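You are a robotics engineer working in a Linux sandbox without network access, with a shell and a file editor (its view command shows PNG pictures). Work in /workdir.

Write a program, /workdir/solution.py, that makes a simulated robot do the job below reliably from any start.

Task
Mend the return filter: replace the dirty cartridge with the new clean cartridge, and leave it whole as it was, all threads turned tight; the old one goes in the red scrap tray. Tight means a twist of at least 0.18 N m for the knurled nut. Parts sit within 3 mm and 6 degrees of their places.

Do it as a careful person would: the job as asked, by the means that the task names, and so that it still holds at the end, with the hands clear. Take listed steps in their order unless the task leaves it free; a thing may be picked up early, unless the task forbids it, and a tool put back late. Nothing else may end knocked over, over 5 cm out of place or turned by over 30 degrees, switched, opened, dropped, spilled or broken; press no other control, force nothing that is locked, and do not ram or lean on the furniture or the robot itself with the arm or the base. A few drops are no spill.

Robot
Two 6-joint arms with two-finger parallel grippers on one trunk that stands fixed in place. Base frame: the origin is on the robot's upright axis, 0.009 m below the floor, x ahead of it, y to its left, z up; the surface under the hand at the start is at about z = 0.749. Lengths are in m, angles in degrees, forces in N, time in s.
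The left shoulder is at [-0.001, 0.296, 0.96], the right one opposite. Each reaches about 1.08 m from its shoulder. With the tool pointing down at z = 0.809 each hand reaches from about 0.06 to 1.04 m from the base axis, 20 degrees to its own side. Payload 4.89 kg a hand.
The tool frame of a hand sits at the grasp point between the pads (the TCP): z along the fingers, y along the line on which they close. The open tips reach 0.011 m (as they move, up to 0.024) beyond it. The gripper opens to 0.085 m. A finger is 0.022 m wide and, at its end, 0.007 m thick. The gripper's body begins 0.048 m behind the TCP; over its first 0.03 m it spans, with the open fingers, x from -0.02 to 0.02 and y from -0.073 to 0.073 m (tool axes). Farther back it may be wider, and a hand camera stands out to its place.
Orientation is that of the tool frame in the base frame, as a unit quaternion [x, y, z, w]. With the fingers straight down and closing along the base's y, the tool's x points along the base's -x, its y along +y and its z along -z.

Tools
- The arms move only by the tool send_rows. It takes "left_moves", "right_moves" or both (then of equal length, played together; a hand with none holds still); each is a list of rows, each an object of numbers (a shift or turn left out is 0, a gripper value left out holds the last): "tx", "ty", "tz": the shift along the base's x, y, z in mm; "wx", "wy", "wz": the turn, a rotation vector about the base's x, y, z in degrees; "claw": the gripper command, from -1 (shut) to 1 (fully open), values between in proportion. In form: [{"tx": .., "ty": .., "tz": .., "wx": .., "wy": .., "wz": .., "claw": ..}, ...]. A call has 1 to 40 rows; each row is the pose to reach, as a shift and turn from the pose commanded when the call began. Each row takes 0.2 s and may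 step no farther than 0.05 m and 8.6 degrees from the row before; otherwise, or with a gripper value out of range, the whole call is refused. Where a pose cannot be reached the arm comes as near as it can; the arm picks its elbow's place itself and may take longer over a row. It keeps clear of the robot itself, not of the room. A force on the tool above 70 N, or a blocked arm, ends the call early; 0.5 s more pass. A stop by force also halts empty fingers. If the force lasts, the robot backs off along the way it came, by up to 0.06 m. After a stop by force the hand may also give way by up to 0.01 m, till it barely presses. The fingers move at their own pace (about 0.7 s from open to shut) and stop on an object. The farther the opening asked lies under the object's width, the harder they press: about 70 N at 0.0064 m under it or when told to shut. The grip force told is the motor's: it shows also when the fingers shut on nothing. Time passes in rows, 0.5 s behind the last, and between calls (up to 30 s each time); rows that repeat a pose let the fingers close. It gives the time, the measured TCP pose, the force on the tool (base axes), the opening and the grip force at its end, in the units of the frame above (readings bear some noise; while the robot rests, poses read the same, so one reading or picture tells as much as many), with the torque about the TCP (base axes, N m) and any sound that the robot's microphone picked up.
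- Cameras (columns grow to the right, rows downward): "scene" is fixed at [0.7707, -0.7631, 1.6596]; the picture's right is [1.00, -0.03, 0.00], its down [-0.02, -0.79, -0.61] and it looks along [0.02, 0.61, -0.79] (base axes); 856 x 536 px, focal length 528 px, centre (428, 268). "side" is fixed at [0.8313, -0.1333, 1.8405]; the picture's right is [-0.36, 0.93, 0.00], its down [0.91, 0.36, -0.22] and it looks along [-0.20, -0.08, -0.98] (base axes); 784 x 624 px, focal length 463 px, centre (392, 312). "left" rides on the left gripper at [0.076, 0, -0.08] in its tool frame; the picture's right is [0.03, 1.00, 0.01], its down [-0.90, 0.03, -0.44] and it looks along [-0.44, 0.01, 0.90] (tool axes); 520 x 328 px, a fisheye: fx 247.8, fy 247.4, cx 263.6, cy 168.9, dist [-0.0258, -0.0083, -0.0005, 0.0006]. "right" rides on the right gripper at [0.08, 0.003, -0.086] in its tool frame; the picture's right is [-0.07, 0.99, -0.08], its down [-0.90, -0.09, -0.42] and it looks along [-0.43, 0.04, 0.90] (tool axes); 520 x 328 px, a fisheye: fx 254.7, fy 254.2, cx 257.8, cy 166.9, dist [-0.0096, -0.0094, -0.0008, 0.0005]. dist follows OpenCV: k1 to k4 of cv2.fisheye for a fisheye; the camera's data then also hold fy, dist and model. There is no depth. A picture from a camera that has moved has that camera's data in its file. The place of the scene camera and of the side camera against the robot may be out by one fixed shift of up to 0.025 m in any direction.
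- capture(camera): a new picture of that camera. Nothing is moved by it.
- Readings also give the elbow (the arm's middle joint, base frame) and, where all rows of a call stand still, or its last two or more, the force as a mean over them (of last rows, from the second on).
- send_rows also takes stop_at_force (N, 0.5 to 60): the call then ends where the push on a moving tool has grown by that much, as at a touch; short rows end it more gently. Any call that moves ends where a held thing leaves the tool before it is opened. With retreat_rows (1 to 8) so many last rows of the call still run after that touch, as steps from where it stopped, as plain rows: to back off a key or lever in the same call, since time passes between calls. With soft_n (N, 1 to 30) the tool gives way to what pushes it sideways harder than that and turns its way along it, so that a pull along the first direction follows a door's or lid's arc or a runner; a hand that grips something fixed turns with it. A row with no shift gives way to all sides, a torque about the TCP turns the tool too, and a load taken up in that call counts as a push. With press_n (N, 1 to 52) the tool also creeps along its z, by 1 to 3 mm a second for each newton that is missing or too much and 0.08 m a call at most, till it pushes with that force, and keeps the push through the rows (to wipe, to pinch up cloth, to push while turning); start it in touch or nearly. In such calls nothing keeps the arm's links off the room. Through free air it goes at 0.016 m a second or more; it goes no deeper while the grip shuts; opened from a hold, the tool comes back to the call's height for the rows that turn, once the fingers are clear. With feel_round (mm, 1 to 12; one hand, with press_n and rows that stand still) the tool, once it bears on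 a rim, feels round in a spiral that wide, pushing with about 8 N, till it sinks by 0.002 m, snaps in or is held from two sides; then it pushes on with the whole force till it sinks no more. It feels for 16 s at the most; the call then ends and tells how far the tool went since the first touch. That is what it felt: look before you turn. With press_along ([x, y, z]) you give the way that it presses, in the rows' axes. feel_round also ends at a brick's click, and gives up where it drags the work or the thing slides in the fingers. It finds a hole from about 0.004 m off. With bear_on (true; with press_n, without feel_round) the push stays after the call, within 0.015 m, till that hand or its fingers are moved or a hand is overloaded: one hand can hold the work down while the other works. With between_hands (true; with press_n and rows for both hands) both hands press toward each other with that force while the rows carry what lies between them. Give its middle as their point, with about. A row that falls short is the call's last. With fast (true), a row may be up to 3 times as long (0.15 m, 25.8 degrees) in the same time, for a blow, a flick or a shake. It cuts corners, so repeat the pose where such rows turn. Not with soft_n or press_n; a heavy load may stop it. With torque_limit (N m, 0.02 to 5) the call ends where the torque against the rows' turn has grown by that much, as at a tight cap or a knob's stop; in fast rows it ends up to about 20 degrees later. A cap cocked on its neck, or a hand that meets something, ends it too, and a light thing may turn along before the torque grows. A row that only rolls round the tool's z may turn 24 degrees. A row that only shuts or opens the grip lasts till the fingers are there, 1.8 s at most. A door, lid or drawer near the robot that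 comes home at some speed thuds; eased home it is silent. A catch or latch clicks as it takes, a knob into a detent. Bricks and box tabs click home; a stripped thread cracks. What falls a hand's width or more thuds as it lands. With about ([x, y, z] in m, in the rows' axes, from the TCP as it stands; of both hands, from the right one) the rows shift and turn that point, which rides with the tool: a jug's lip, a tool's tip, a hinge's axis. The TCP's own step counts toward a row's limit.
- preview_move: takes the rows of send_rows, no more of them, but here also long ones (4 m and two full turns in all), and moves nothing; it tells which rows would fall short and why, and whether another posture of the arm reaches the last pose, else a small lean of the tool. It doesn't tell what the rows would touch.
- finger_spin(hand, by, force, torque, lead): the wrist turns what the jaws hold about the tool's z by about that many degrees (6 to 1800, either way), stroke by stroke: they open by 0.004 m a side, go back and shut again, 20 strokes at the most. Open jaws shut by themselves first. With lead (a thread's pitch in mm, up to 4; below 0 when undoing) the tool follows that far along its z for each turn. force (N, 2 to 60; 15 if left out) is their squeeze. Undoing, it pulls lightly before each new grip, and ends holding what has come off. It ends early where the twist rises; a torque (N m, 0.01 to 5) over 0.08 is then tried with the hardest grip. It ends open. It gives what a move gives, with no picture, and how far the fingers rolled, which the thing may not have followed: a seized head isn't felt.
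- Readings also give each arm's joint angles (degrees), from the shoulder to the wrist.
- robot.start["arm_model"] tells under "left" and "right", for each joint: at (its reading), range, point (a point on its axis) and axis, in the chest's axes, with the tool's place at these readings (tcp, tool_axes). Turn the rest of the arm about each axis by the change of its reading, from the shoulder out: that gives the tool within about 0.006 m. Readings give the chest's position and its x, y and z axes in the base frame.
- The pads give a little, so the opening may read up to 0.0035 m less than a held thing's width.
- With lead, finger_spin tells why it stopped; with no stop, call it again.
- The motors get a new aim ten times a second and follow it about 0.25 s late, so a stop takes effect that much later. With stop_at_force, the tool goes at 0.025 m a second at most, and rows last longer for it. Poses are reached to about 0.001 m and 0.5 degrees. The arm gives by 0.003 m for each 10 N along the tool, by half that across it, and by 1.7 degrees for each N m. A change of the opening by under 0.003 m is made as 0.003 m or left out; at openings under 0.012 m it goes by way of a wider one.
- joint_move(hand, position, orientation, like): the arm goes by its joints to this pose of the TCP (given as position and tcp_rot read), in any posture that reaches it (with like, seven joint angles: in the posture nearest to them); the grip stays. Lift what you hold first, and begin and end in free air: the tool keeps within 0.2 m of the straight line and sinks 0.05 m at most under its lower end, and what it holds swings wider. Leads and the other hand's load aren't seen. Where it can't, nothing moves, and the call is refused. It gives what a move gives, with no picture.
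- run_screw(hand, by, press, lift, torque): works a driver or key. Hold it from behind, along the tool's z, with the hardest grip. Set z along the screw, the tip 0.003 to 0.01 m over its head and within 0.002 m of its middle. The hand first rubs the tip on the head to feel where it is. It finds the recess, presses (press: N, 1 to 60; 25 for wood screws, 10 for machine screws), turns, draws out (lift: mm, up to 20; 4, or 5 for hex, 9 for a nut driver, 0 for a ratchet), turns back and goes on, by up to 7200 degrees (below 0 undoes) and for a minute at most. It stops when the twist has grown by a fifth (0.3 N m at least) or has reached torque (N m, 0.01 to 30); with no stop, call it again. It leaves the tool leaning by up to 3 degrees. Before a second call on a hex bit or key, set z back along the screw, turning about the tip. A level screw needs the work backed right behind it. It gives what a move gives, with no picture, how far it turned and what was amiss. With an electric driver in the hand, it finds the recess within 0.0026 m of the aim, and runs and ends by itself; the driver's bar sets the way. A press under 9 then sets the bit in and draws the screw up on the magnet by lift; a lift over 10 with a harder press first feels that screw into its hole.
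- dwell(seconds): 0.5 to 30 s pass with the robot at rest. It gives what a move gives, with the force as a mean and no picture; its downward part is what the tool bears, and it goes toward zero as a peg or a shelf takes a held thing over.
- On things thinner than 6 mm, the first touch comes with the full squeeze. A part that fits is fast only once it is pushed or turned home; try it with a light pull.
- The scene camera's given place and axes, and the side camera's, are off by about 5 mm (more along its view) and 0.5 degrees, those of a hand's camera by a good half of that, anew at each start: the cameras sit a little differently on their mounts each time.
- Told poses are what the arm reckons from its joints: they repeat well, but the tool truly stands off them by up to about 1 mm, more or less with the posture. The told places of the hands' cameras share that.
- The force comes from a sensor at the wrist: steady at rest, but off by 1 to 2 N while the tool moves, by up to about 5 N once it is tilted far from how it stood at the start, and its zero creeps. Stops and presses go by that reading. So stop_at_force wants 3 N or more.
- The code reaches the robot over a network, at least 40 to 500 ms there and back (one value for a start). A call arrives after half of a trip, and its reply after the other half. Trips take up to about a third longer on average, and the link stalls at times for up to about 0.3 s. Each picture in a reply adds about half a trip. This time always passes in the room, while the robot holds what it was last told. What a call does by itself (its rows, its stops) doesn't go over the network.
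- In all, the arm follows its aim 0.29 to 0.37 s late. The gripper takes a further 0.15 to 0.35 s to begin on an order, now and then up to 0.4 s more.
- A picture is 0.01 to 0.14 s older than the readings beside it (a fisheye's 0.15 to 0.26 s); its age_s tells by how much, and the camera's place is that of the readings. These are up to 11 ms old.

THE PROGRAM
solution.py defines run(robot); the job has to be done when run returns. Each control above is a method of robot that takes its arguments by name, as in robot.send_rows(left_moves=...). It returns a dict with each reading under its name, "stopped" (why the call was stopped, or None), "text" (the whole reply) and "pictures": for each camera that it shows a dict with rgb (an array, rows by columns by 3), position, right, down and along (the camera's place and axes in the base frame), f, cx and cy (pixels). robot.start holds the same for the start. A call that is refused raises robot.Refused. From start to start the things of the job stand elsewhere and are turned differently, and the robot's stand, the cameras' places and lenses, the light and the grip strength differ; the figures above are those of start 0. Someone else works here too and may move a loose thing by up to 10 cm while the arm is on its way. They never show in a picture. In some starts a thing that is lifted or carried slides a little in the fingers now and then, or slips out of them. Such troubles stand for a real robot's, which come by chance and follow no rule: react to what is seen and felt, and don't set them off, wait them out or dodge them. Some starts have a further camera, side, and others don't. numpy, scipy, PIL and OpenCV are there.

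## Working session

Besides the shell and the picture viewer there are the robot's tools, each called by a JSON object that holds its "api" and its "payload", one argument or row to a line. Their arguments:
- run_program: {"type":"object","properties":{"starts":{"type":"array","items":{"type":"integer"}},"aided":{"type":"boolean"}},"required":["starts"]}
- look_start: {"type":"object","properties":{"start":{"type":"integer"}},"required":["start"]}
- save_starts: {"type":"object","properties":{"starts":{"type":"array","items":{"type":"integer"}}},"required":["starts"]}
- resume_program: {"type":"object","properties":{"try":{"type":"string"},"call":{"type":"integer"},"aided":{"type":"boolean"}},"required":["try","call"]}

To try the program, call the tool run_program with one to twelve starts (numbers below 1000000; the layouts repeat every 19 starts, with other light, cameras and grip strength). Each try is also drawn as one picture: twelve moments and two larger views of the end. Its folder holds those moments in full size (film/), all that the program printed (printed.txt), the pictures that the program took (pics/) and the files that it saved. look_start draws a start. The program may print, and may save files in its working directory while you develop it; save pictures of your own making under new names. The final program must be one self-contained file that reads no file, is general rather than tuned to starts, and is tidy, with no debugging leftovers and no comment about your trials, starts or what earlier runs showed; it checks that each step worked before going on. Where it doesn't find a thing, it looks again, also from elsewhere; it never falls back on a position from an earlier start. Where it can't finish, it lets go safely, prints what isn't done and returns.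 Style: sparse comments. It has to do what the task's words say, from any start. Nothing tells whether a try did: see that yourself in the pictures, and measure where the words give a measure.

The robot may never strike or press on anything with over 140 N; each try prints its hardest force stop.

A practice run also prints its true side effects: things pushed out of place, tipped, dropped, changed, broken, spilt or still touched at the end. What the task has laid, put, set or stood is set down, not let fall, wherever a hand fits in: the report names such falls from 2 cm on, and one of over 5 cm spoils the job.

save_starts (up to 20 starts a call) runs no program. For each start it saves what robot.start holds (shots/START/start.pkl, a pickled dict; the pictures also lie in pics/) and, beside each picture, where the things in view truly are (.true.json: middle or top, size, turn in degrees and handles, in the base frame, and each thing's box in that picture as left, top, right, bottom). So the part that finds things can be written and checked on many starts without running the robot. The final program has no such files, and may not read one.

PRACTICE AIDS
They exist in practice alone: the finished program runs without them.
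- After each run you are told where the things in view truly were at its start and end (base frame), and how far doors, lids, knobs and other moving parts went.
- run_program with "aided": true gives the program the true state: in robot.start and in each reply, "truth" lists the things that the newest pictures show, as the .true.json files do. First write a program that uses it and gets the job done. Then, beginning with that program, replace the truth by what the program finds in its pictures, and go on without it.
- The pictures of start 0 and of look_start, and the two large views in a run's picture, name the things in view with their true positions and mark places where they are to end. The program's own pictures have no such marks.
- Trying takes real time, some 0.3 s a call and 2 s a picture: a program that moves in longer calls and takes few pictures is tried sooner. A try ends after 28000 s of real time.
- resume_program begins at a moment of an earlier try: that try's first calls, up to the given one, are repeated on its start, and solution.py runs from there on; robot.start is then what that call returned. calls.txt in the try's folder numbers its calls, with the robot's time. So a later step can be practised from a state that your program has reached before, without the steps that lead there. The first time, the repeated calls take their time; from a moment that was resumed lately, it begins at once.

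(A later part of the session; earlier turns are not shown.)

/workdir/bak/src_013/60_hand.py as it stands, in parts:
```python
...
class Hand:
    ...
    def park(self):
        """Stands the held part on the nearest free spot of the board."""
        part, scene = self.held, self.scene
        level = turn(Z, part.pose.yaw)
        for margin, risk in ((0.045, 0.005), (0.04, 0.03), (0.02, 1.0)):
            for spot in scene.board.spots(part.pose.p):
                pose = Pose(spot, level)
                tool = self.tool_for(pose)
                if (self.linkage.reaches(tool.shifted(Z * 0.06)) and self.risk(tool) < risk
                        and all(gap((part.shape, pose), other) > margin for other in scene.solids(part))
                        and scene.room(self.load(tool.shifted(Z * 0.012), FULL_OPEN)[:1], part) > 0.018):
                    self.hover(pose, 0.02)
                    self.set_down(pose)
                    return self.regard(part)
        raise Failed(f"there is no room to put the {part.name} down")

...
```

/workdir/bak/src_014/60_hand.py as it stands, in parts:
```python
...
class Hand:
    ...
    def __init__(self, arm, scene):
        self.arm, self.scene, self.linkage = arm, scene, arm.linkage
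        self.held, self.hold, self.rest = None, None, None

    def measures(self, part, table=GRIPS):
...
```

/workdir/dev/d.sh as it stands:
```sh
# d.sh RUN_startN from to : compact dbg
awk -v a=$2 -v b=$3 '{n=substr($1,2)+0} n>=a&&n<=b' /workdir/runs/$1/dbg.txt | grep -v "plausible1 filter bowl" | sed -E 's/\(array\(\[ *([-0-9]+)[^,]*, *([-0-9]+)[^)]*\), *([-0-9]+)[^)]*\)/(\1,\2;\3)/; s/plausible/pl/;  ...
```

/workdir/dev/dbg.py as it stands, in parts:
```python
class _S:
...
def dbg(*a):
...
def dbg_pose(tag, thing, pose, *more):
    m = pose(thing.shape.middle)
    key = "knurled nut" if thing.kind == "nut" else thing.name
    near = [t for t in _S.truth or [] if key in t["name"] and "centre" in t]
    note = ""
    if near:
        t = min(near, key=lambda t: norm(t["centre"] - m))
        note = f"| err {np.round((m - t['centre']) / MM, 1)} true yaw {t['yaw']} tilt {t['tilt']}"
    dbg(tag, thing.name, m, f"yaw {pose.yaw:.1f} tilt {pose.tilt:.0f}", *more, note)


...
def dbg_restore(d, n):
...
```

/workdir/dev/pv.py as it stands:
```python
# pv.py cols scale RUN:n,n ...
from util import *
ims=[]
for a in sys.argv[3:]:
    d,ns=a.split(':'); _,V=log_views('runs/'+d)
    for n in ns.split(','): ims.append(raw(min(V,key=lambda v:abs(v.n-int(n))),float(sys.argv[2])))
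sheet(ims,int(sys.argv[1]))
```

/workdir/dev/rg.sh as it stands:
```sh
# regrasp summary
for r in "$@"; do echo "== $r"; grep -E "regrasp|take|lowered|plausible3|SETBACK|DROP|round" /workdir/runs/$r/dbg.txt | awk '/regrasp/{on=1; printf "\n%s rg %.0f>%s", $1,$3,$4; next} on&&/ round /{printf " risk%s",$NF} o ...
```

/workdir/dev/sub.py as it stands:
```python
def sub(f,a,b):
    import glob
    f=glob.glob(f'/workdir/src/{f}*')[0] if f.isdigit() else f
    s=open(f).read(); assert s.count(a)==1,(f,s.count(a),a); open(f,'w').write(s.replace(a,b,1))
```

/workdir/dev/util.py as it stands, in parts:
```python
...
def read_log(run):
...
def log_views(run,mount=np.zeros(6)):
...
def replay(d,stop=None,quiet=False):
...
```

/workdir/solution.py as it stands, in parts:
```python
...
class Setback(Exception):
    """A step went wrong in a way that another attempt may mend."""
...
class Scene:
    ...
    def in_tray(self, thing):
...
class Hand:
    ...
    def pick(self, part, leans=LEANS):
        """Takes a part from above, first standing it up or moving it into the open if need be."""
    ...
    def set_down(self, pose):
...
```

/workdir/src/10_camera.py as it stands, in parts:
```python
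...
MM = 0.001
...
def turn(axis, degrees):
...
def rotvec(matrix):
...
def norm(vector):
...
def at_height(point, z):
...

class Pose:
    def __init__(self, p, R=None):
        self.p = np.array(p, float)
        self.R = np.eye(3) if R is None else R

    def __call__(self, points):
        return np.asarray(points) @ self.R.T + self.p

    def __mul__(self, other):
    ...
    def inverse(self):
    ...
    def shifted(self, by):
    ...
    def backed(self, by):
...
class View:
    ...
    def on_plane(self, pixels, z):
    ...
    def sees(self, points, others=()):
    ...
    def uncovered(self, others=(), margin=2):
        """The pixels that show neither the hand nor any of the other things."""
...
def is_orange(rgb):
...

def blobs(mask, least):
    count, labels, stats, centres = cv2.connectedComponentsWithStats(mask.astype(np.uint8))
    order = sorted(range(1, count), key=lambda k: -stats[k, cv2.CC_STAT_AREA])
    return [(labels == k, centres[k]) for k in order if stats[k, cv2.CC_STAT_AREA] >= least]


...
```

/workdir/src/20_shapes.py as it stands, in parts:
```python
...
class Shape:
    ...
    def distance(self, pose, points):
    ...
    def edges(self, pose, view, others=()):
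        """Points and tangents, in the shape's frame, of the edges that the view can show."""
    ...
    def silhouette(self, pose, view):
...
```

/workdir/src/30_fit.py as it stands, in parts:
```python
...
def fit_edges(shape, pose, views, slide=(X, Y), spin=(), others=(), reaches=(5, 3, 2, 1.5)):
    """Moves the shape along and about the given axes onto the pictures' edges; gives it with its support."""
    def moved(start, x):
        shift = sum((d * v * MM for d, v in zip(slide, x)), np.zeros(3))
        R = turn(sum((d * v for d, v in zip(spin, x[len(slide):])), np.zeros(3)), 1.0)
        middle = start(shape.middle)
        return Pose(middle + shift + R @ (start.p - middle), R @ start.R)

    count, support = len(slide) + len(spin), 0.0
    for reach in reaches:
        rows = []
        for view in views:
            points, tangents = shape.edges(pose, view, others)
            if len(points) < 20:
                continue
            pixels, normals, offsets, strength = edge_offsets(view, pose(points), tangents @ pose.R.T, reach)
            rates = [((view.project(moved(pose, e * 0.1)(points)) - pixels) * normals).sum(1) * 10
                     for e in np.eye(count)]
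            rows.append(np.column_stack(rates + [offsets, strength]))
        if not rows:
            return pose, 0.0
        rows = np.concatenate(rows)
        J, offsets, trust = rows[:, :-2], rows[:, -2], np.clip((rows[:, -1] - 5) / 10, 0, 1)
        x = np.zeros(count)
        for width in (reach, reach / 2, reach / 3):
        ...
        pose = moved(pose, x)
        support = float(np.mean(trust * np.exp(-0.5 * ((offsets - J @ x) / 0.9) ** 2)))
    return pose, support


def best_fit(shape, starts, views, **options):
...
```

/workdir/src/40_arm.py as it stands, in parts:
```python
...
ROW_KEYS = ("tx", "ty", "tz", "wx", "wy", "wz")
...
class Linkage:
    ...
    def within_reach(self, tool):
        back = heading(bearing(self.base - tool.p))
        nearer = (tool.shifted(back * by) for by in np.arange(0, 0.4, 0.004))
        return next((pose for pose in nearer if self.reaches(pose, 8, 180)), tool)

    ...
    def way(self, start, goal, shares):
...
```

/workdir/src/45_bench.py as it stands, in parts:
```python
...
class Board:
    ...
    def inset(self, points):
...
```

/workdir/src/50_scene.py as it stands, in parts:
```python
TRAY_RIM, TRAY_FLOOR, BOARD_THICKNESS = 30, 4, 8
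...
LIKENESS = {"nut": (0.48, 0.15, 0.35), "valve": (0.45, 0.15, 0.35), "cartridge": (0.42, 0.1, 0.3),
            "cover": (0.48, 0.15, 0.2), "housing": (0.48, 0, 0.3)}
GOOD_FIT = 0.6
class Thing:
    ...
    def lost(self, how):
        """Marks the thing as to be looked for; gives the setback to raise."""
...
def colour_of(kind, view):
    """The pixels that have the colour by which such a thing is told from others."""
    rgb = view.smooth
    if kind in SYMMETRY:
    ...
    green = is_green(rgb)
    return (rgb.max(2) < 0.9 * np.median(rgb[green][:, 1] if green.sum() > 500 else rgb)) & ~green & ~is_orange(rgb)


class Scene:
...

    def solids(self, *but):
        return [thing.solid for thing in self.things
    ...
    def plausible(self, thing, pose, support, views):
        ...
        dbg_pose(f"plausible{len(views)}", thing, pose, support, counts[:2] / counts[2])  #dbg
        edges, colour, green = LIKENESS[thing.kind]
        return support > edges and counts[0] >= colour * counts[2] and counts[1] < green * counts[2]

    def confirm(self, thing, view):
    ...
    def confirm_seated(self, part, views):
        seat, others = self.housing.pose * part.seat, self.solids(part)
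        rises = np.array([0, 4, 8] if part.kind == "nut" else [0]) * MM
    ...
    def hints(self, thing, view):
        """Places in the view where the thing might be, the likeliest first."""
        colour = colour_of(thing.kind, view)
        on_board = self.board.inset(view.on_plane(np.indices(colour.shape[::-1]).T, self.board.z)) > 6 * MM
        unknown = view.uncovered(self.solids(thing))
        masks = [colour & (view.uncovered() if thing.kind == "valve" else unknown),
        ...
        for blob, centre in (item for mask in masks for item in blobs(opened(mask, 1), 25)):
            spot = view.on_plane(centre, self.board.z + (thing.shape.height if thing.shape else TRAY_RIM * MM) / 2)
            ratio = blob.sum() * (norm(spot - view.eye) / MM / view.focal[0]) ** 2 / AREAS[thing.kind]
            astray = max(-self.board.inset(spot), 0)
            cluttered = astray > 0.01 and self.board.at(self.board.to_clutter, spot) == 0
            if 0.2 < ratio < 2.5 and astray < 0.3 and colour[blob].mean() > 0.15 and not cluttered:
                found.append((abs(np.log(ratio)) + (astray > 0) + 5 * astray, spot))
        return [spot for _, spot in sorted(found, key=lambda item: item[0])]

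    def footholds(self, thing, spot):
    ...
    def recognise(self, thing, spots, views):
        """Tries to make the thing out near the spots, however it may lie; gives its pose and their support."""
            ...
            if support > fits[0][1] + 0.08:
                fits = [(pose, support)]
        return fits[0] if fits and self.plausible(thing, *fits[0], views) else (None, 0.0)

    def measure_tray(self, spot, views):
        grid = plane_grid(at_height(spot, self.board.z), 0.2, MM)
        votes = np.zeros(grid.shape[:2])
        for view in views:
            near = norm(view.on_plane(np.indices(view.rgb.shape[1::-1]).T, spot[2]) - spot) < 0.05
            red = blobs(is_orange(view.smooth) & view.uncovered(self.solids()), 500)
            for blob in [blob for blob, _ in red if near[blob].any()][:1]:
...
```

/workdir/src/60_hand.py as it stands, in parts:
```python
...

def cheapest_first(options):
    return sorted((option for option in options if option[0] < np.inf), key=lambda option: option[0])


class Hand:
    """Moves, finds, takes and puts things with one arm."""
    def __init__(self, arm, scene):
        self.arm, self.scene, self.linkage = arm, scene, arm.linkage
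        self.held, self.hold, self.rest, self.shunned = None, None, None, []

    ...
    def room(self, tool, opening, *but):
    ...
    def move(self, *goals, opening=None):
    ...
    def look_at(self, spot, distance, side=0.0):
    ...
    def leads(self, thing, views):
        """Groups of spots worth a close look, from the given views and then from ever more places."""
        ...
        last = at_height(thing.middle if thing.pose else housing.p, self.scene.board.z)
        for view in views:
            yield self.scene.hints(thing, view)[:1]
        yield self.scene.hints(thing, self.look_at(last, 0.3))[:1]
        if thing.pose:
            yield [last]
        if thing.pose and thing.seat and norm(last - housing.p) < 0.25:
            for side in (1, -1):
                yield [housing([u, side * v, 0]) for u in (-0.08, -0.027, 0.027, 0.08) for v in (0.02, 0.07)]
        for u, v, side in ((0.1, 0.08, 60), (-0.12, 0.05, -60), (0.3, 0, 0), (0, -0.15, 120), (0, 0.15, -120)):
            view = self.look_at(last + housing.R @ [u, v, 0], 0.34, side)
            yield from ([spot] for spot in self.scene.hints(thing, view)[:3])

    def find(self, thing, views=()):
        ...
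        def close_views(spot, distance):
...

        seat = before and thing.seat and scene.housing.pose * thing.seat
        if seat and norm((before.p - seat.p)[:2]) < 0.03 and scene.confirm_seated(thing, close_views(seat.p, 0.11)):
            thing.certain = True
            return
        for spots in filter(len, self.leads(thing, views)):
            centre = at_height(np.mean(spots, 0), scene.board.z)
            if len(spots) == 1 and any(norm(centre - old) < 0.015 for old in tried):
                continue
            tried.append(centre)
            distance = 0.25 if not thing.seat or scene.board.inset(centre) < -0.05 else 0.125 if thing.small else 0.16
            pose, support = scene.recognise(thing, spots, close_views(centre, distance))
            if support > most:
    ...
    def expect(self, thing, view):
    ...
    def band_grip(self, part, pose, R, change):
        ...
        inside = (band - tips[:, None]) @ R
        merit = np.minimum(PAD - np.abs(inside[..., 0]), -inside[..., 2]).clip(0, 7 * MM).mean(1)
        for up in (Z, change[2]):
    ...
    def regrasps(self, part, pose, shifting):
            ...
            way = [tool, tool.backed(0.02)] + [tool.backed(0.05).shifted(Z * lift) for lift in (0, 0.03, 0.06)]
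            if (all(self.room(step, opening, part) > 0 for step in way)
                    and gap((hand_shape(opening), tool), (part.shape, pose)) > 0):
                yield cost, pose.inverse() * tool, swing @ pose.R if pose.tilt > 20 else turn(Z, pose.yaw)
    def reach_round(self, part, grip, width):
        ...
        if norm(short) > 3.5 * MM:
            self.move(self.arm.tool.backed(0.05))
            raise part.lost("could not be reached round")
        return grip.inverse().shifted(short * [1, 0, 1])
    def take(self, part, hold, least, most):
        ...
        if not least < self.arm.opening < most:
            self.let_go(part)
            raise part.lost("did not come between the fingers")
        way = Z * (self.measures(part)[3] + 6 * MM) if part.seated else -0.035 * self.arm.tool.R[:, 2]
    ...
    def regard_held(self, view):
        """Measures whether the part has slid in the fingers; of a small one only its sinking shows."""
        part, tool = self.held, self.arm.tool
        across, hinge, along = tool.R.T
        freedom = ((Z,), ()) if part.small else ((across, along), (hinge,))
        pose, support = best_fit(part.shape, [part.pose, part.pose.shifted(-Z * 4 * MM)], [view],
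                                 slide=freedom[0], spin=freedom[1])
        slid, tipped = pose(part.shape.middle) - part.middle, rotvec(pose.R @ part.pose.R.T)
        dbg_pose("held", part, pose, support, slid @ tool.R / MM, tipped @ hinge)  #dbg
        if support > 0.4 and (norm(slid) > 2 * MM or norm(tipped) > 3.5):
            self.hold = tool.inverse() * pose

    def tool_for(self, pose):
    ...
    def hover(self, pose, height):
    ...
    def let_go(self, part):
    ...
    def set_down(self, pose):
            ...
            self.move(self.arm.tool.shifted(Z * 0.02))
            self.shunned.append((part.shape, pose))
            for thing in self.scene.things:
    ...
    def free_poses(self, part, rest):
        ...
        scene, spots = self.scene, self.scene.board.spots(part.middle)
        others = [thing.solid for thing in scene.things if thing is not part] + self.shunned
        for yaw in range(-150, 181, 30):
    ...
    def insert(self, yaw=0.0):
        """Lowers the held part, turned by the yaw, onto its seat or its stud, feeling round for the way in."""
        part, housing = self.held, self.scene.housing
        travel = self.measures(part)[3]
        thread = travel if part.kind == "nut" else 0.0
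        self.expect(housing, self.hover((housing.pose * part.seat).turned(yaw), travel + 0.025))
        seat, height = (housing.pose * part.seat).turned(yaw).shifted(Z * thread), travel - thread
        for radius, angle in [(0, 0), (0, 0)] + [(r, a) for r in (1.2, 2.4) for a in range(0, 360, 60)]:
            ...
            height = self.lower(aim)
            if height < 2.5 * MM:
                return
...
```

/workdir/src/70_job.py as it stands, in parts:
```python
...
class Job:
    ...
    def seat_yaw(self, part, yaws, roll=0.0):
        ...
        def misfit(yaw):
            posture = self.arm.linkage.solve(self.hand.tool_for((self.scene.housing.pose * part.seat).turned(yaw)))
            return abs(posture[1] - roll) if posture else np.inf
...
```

```bash
cd /workdir && bash dev/d.sh 015_start17 112 149 160; cd dev; python3 pv.py 4 0.7 015_start17:120,124,128,136
```

```text
#113 fits 54:0.23 54:0.22 0:0.22 0:0.22 101:0.22 101:0.21 54:0.21 0:0.20 101:0.20 180:0.16 180:0.16 180:0.16
#113 free bypass valve [0.7463 -0.1537 0.8193] yaw 7.9 tilt 69 0.2978 | err [-23.7  15.3 -25.7] T -34.0 tilt 0
#113 pl3 bypass valve [0.7459 -0.1537 0.8190] yaw -74.6 tilt 54 0.2282 [0.073 0.0032] | err [-24.1  15.3 -26. ] T -34.0 tilt 0
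#120 fits 101:0.35 101:0.34 54:0.24 180:0.24 0:0.24 54:0.23 0:0.23 54:0.20 101:0.20 180:0.19 0:0.19 180:0.18
#120 free bypass valve [0.7798 -0.1617 0.7979] yaw 103.8 tilt 108 0.4351 | err [  9.8   7.3 -47.1] T -34.0 tilt 0
#120 pl3 bypass valve [0.7798 -0.1617 0.7979] yaw 103.8 tilt 108 0.4351 [0.21 0] | err [  9.8   7.3 -47.1] T -34.0 tilt 0
#127 fits 101:0.36 54:0.32 101:0.29 54:0.29 54:0.25 101:0.24 0:0.24 0:0.23 180:0.22 180:0.22 180:0.22 0:0.21
#127 free bypass valve [0.7776 -0.1527 0.7735] yaw 139.2 tilt 98 0.3719 | err [  7.6  16.3 -71.5] T -34.0 tilt 0
#127 pl3 bypass valve [0.7777 -0.1545 0.7693] yaw 138.9 tilt 101 0.3582 [0 0] | err [  7.7  14.5 -75.7] T -34.0 tilt 0
#134 fits 101:0.70 0:0.44 0:0.43 180:0.42 180:0.42 180:0.42 101:0.41 101:0.41 54:0.34 54:0.33 54:0.32 0:0.22
#134 free bypass valve [0.7845 -0.1937 0.7619] yaw -28.7 tilt 111 0.8728 | err [ 14.5 -24.7 -83.1] T -34.0 tilt 0
#134 pl3 bypass valve [0.7845 -0.1937 0.7619] yaw -28.7 tilt 111 0.8728 [0.3 0] | err [ 14.5 -24.7 -83.1] T -34.0 tilt 0
#134 ===== scrap dirty cartridge
#136 rise -0.04359
#136 pl1 dirty cartridge [0.7570 -0.1714 0.7962] yaw -45.2 tilt 0 0.5948 [0.39 0] | err [-0.   0.6 -0.8] T -45.0 tilt 0
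#138 round dirty cartridge [-0.59 0.52 -0.71] (3,3;-45) risk 0.007
#139 take dirty cartridge 0.0436 0.04065 0.04565 [-0.0058 0 0.071]
#143 held dirty cartridge [0.9806 -0.4007 0.8217] yaw -120.5 tilt 2 0.6925 [-0.38 -0.011 0.95] -1.404 | err [-0.4  0.3 -1.3] T -120.0 tilt 0
#143 tray check 236 0
#145 lowered dirty cartridge [0.42 -0.32 0.24] (4,-2;-120) risk 0.014
#149 pl1 dirty cartridge [0.9808 -0.4002 0.7824] yaw -120.0 tilt 0 0.6254 [0.31 0] | err [-0.2 -0.2 -0.6] T -120.0 tilt 0
#149 tray check 270 0
#149 ===== fit clean cartridge
```

View /workdir/pics/z.png

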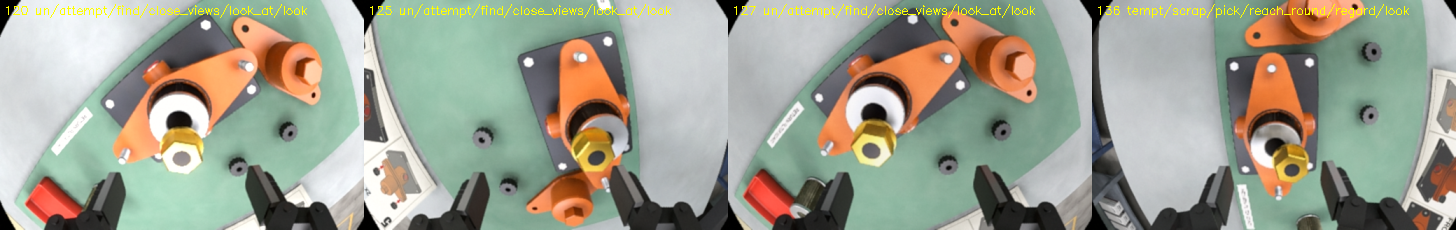

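```bash
cd /workdir/dev && cat > /tmp/v.py <<'EOF'
import sys; sys.path.insert(0,'/workdir/dev')
from util import *
s,c=read_log('runs/015_start12'); r=c[222][1]['right_moves']; print(np.array([[x[k] for k in ROW_KEYS] for x in r])[13:20].round(0)); print(c[221][2].get('right_position') or c[220][2].get('right_position'))
# colours inside the lying / standing cartridges
for d,n in (('015_start18',193),('015_start12',206),('015_start9',237),('015_start9',39),('015_start17',39),('015_start13',39),('015_start8',39)):
    d='runs/'+d; ns=sorted(int(f.split('state')[1][:-4]) for f in glob.glob(d+'/state*')); st,sc=dbg_restore(d,ns[0]); _,V=log_views(d,st['mount'])
    v=[v for v in V if v.n<=n][-1]; t=[t for t in v.truth if t['name']=='clean cartridge'][0]; sh=sc['clean cartridge'].shape
    R=turn(Z,t['yaw'])@turn(X,t['tilt']); pose=Pose(np.array(t['centre'])-R@sh.middle,R); m=sh.silhouette(pose,v)
    r,g,b=np.moveaxis(v.smooth,-1,0); cream=(r>1.1*b)&(g>1.07*b)&(r>0.96*g)&(r<1.3*g)
    print(d,n,t['tilt'],np.median(v.smooth[m],0).round(),'cream',cream[m].mean().round(2),'all',cream.mean().round(2),'dark',colour_of('cartridge',v)[m].mean().round(2))
EOF
python3 /tmp/v.py
```

```text
[[ 25. -45. 148.   9.  -3. -25.]
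 [ 19. -47. 159.  10.  -3. -27.]
 [ 10. -50. 171.  11.  -3. -29.]
 [429. -50. 182.  11.  -3. -31.]
 [456. -53. 194.  12.  -3. -33.]
 [483. -56. 205.  13.  -4. -35.]
 [501. -58. 213.  13.  -4. -36.]]
[0.9134, -0.3626, 1.0594]
runs/015_start18 193 90 [178. 170. 146.] cream 0.7 all 0.05 dark 0.1
runs/015_start12 206 90 [160. 149. 134.] cream 0.76 all 0.07 dark 0.08
runs/015_start9 237 90 [168. 156. 135.] cream 0.75 all 0.07 dark 0.11
runs/015_start9 39 0 [143. 149. 144.] cream 0.33 all 0.05 dark 0.47
runs/015_start17 39 0 [217. 220. 218.] cream 0.22 all 0.04 dark 0.34
runs/015_start13 39 0 [219. 230. 236.] cream 0.24 all 0.05 dark 0.35
runs/015_start8 39 0 [229. 233. 229.] cream 0.24 all 0.04 dark 0.37
```

```bash
cd /workdir && cat > /tmp/e.py <<'EOF'
import sys; sys.path.insert(0,'/workdir/dev')
from sub import sub
sub('40','np.arange(0, 0.4, 0.004)','np.arange(0, 1, 0.004)')
sub('10','''def blobs(mask''','''def is_cream(rgb):
    r, g, b = np.moveaxis(rgb, -1, 0)
    return (r > 1.1 * b) & (g > 1.07 * b) & (r > 0.96 * g) & (r < 1.3 * g)


def blobs(mask''')
sub('50','''    return (rgb.max(2) < 0.9 * np.median(rgb[green][:, 1] if green.sum() > 500 else rgb)) & ~green & ~is_orange(rgb)
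''','''    dark = (rgb.max(2) < 0.9 * np.median(rgb[green][:, 1] if green.sum() > 500 else rgb)) & ~green & ~is_orange(rgb)
    return dark | is_cream(rgb) if kind == "cartridge" else dark
''')
# visibility-weighted support
sub('30','''        rows = []
        for view in views:
            points, tangents = shape.edges(pose, view, others)
            if len''','''        rows, whole = [], 0
        for view in views:
            points, tangents = shape.edges(pose, view)
            shown = view.sees(pose(points), others)
            points, tangents, whole = points[shown], tangents[shown], whole + len(shown)
            if len''')
sub('30','''support = float(np.mean(trust * np.exp(-0.5 * ((offsets - J @ x) / 0.9) ** 2)))''',
 '''support = float(trust @ np.exp(-0.5 * ((offsets - J @ x) / 0.9) ** 2) / max(len(rows), 0.4 * whole))''')
# hints
sub('50','''        """Places in the view where the thing might be, the likeliest first."""
        colour = colour_of(thing.kind, view)
''','''        """Where the view suggests the thing to be, the likeliest first: on the board or on what stands before that."""
        colour, solids = colour_of(thing.kind, view), self.solids(thing)
        middle = (thing.shape.height if thing.shape else TRAY_RIM * MM) / 2
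''')
sub('50','unknown = view.uncovered(self.solids(thing))','unknown = view.uncovered(solids)')
sub('50','''            spot = view.on_plane(centre, self.board.z + (thing.shape.height if thing.shape else TRAY_RIM * MM) / 2)
''','''            spot, *raised = (view.on_plane(centre, self.board.z + middle + level) for level in (0, 0.065, 0.095))
''')
sub('50','''            if 0.2 < ratio < 2.5 and astray < 0.3 and colour[blob].mean() > 0.15 and not cluttered:
                found.append((abs(np.log(ratio)) + (astray > 0) + 5 * astray, spot))
        return [spot for _, spot in sorted(found, key=lambda item: item[0])]
''','''            if 0.2 < ratio < 3 and astray < 0.3 and colour[blob].mean() > 0.15 and not cluttered:
                moved = norm((spot - thing.middle)[:2]) if thing.pose else 0.0
                perches = [p for p in raised if thing.small and any(s.distance(pose, p) < 0.025 for s, pose in solids)]
                found.append((abs(np.log(ratio)) + (astray > 0) + 5 * (astray + moved), [spot] + perches))
        return [spots for _, spots in cheapest_first(found)]
''')
sub('60','''def cheapest_first(options):
    return sorted((option for option in options if option[0] < np.inf), key=lambda option: option[0])


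''','')
sub('10','''class Pose:''','''def cheapest_first(options):
    return sorted((option for option in options if option[0] < np.inf), key=lambda option: option[0])


class Pose:''')
sub('50','''        edges, colour, green = LIKENESS[thing.kind]
''','''        edges, colour, green = LIKENESS[thing.kind]
        edges += 0.1 * (self.board.inset(pose.p) < -0.03)
''')
# nut flip
sub('50','''                fits = [(pose, support)]
        return''','''                fits = [(pose, support)]
        if fits and thing.kind == "nut" and fits[0][0].tilt < 80:
            # A nut with its collar up shows all the edges of an upright one, and more.
            flipped = fits[0][0] * Pose(Z * sum(shape.prisms[1][1:]), turn(X, 180))
            pose, support = fit_edges(shape, flipped, views, others=others)
            dbg_pose("flip", thing, pose, support - fits[0][1])  #dbg
            if support > fits[0][1] - 0.04:
                fits = [(pose, support)]
        return''')
# seat check
sub('60','''        seat = before and thing.seat and scene.housing.pose * thing.seat
        if seat and norm((before.p - seat.p)[:2]) < 0.03 and scene.confirm_seated(thing, close_views(seat.p, 0.11)):
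''','''        if scene.may_be_seated(thing) and scene.confirm_seated(thing, close_views(scene.seat(thing).p, 0.11)):
''')
sub('50','''    def solids(self, *but):''','''    def seat(self, part):
        return self.housing.pose * part.seat

    def may_be_seated(self, thing):
        if not (thing.pose and thing.seat) or norm((thing.pose.p - self.seat(thing).p)[:2]) > 0.1:
            return False
        return not any(other.seated and norm(other.seat.p - thing.seat.p) < MM for other in self.things)

    def solids(self, *but):''')
sub('50','seat, others = self.housing.pose * part.seat,','seat, others = self.seat(part),')
sub('60','''        part, housing = self.held, self.scene.housing
''','''        part, scene = self.held, self.scene
''')
sub('60','self.expect(housing, self.hover((housing.pose * part.seat).turned','self.expect(scene.housing, self.hover(scene.seat(part).turned')
sub('60','seat, height = (housing.pose * part.seat).turned','seat, height = scene.seat(part).turned')
sub('70','(self.scene.housing.pose * part.seat).turned','self.scene.seat(part).turned')
sub('60','''            centre = at_height(np.mean(spots, 0), scene.board.z)
            if len(spots) == 1 and any(norm(centre - old) < 0.015 for old in tried):
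''','''            centre = np.mean(spots, 0)
            if norm(centre - self.linkage.base) > 1.2 or any(norm(centre - old) < 0.012 for old in tried):
''')
sub('60','''            distance = 0.25 if not thing.seat or scene.board.inset(centre) < -0.05 else 0.125 if thing.small else 0.16
''','''            distance = 0.23 if not thing.seat or scene.board.inset(centre) < -0.05 else 0.115 if thing.small else 0.13
''')
sub('60','''        for view in views:
            yield self.scene.hints(thing, view)[:1]
        yield self.scene.hints(thing, self.look_at(last, 0.3))[:1]
        if thing.pose:
            yield [last]
''','''        for view in views:
            yield from self.scene.hints(thing, view)[:1]
        yield from self.scene.hints(thing, self.look_at(last, 0.3))[:1]
        if thing.pose:
            yield [last + thing.shape.middle]
''')
sub('60','[u, side * v, 0]) for','[u, side * v, 0.02]) for')
sub('60','yield from ([spot] for spot in self.scene.hints(thing, view)[:3])','yield from self.scene.hints(thing, view)[:3]')
sub('60','in filter(len, self.leads(thing, views)):','in self.leads(thing, views):')
# band grip, held, insertion
sub('60','.clip(0, 7 * MM).mean(1)','.clip(None, 7 * MM).mean(1)')
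sub('60','''        """Measures whether the part has slid in the fingers; of a small one only its sinking shows."""
        part, tool = self.held, self.arm.tool
        across, hinge, along = tool.R.T
        freedom = ((Z,), ()) if part.small else ((across, along), (hinge,))
        pose, support = best_fit(part.shape, [part.pose, part.pose.shifted(-Z * 4 * MM)], [view],
                                 slide=freedom[0], spin=freedom[1])
        slid, tipped = pose(part.shape.middle) - part.middle, rotvec(pose.R @ part.pose.R.T)
        dbg_pose("held", part, pose, support, slid @ tool.R / MM, tipped @ hinge)  #dbg
        if support > 0.4 and (norm(slid) > 2 * MM or norm(tipped) > 3.5):
            self.hold = tool.inverse() * pose
''','''        """Measures whether the part has sunk in the fingers or, if that fits far better, slid in any other way."""
        part, tool = self.held, self.arm.tool
        across, hinge, along = tool.R.T
        starts = [part.pose, part.pose.shifted(-Z * 4 * MM)]
        sunk = best_fit(part.shape, starts, [view], slide=(Z,))
        slid = best_fit(part.shape, starts, [view], slide=(across, along), spin=(hinge,))
        pose, support = slid if slid[1] > max(sunk[1] + 0.2, GOOD_FIT) and not part.small else sunk
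        dbg_pose("held", part, pose, sunk[1], slid[1], (pose(part.shape.middle) - part.middle) @ tool.R / MM)  #dbg
        if support > 0.35 and norm(pose.p - part.pose.p) > 2 * MM:
            self.hold = tool.inverse() * pose
''')
sub('60','if height < 2.5 * MM:','if height < 4.5 * MM:')
# failed grips are not repeated
sub('60','self.held, self.hold, self.rest, self.shunned = None, None, None, []','self.held, self.hold, self.rest = None, None, None\n        self.bad_places, self.bad_grips = [], []')
sub('60','self.shunned.append','self.bad_places.append')
sub('60','+ self.shunned','+ self.bad_places')
sub('60','''            if (all(self.room(step, opening, part) > 0 for step in way)
''','''            if (all(norm(bad.p - tool.p) > 0.03 or norm(rotvec(bad.R @ R.T)) > 25 for bad in self.bad_grips)
                    and all(self.room(step, opening, part) > 0 for step in way)
''')
sub('60','''            self.move(self.arm.tool.backed(0.05))
            raise part.lost("could''','''            self.bad_grips.append(goal)
            self.move(self.arm.tool.backed(0.05))
            raise part.lost("could''')
sub('60','''            self.let_go(part)
            raise part.lost("did not come''','''            self.bad_grips.append(self.arm.tool)
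            self.let_go(part)
            raise part.lost("did not come''')
EOF
python3 /tmp/e.py; cat > dev/t20.py <<'EOF'
# regression of recognise() over logged find episodes
from util import *
from util import _S
import io
kinds=sys.argv[1].split(','); rng=np.random.default_rng(0)
for d in sorted(sum((glob.glob('runs/'+a) for a in sys.argv[2:]),[])):
    ns=sorted(int(f.split('state')[1][:-4]) for f in glob.glob(d+'/state*')); st,_=dbg_restore(d,ns[0]); _,V=log_views(d,st['mount']); seen=[]; out=[]
    for l in open(d+'/dbg.txt'):
        w=l.split()
        if w[1]!='free': continue
        n=int(w[0][1:]); name=l[l.index('free')+5:l.index(' [')]
        if n<40: continue
        st,sc=dbg_restore(d,max(m for m in ns if m<n)); t=sc[name]; t.missing=True; t.seated=False
        if t.kind not in kinds: continue
        vs=[v for v in V if v.n<=n][-3:]
        A=sum(np.eye(3)-np.outer(v.tool.R[:,2],v.tool.R[:,2]) for v in vs); aim=vs[-1].tool; aim=aim.p+aim.R[:,2]*(sc.board.z-aim.p[2])/aim.R[2,2]
        tr=[x for v in vs for x in v.truth or [] if ('knurled nut' if t.kind=='nut' else name) in x['name'] and 'centre' in x]
        if not tr: continue
        x=min(tr,key=lambda x:norm((x['centre']-aim)[:2])); c=np.array(x['centre'])
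        if norm((c-aim)[:2])>0.06 or any(norm(c-o)<0.004 for o in seen): continue
        seen.append(c); _S.out=io.StringIO(); pose,s=sc.recognise(t,[c+rng.normal(0,.005,3)],vs)
        fl=[z.split()[-1] for z in _S.out.getvalue().split('\n') if ' flip ' in z]
        out.append(f"#{n} {t.kind[:3]} T{x['tilt']} "+(f"{pose.tilt:.0f} {s:.2f} e{norm(pose(t.shape.middle)-c)/MM:.0f}" if pose else 'NONE')+(f" f{float(fl[0]):.2f}" if fl else ''))
    print(d[5:],' | '.join(out),flush=True)
EOF
cd dev; timeout 560 python3 t20.py nut,valve,cover,cartridge '01[45]_start*'
```

```text
014_start1 #65 nut T0 0 0.69 e1 f-0.28
014_start11 
014_start4 
014_start5 #201 nut T0 0 0.77 e1 f-0.30
015_start12 #89 nut T144 45 0.58 e6 f-0.05 | #117 cov T94 94 0.78 e1 | #173 car T101 102 0.63 e1 | #206 car T90 90 0.66 e1
015_start13 #64 nut T180 180 0.79 e1 | #90 nut T45 45 0.88 e1 f-0.31 | #109 cov T0 0 0.82 e1 | #164 val T180 180 0.74 e1 | #194 car T0 0 0.67 e1 | #233 val T103 101 0.68 e1 | #256 val T54 54 0.62 e1 | #275 val T180 180 0.76 e1 | #322 val T54 55 0.72 e0 | #348 val T0 0 0.81 e1 | #382 cov T95 95 0.81 e0 | #405 cov T95 95 0.81 e0 | #539 nut T180 180 0.76 e1 | #614 nut T180 180 0.78 e1
015_start15 #62 nut T0 0 0.74 e1 f-0.29
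015_start16 #83 nut T0 NONE f-0.05
015_start17 #93 cov T0 0 0.76 e1 | #113 val T0 0 0.62 e2
015_start18 #83 nut T180 180 0.68 e1 | #120 val T0 0 0.79 e0 | #193 car T90 90 0.73 e1
015_start8 #68 nut T143 38 0.75 e4 f-0.08 | #93 nut T0 0 0.62 e1 f-0.26 | #114 cov T0 0 0.76 e1 | #137 val T102 101 0.66 e2 | #171 car T0 0 0.63 e1 | #207 val T102 101 0.65 e1 | #230 val T54 54 0.58 e1 | #279 val T0 0 0.76 e1 | #317 cov T94 94 0.78 e1 | #339 cov T94 94 0.77 e1 | #361 cov T0 0 0.71 e1 | #386 nut T180 180 0.66 e2 | #409 nut T90 90 0.71 e1 | #432 nut T0 0 0.74 e1 f-0.31 | #473 nut T180 180 0.81 e1 | #497 nut T90 90 0.73 e0 | #519 nut T0 0 0.69 e2 f-0.29
015_start9 #62 nut T0 0 0.77 e0 f-0.31 | #118 val T0 0 0.77 e1 | #206 car T90 90 0.67 e1 | #237 car T90 90 0.65 e1 | #384 car T0 0 0.69 e0 | #447 val T54 53 0.71 e1 | #470 val T54 56 0.72 e1 | #492 val T54 57 0.74 e0
```

```bash
cd /workdir && cat > /tmp/e.py <<'EOF'
import sys; sys.path.insert(0,'/workdir/dev')
from sub import sub
sub('50','fit_edges(shape, flipped, views, others=others)','fit_edges(shape, flipped, views, (X, Y, Z), (X, Y), others)')
sub('50','fits[0][1] - 0.04','fits[0][1] - 0.1')
sub('70','''        self.hand, self.arm, self.scene = hand, hand.arm, hand.scene
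''','''        self.hand, self.arm, self.scene = hand, hand.arm, hand.scene
        self.scrapped = False
''')
sub('70','        if self.scene.in_tray(part):\n','        if self.scrapped and self.scene.in_tray(part):\n')
sub('70','''        hand.pick(part, sorted(costs, key=costs.get))
''','''        try:
            hand.pick(part, sorted(costs, key=costs.get))
        except Failed:
            if self.scene.in_tray(part) and not hand.held:
                return
            raise
''')
sub('70','''        hand.set_down(places[0][1])
''','''        hand.set_down(places[0][1])
        self.scrapped = True
''')
sub('70','''        hand.expect(tray, view)
''','''        hand.expect(tray, view)
        if not self.scene.in_tray(part):
            raise Setback(f"the {part.name} is not in the tray")
''')
EOF
python3 /tmp/e.py; cd dev; timeout 560 python3 t20.py nut '015_start*' | grep nut; cd ..; cp -r src bak/src_016; dev/build.sh dev/dbg.py dev/hook.py dev/drop.py; python3 -m pyflakes solution.py 2>&1 | head; cd dev; cat > /tmp/v.py <<'EOF'
import sys; sys.path.insert(0,'/workdir/dev')
from util import *
replay('runs/015_start13',100)
EOF
python3 /tmp/v.py | tail -5 | cut -c1-150
```

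```text
015_start12 #89 nut T144 140 0.60 e1 f0.02
015_start13 #64 nut T180 180 0.79 e1 | #90 nut T45 45 0.88 e1 f-0.30 | #539 nut T180 180 0.76 e1 | #614 nut T180 180 0.78 e1
015_start15 #62 nut T0 0 0.74 e1 f-0.28
015_start16 #83 nut T0 NONE f-0.05
015_start18 #83 nut T180 180 0.68 e1
015_start8 #68 nut T143 142 0.67 e1 f0.01 | #93 nut T0 0 0.61 e1 f-0.25 | #386 nut T180 180 0.66 e2 | #409 nut T90 90 0.71 e1 | #432 nut T0 0 0.74 e1 f-0.31 | #473 nut T180 180 0.81 e1 | #497 nut T90 90 0.72 e0 | #519 nut T0 0 0.69 e2 f-0.28
015_start9 #62 nut T0 0 0.77 e0 f-0.30
1797 solution.py
python3.13: No module named pyflakes
#54 SETBACK the near nut slipped out of the fingers
Trying again: the near nut slipped out of the fingers.
#56 SETBACK the arm was stopped: out of reach
Trying again: the arm was stopped: out of reach.
diverged 56 send_rows
```

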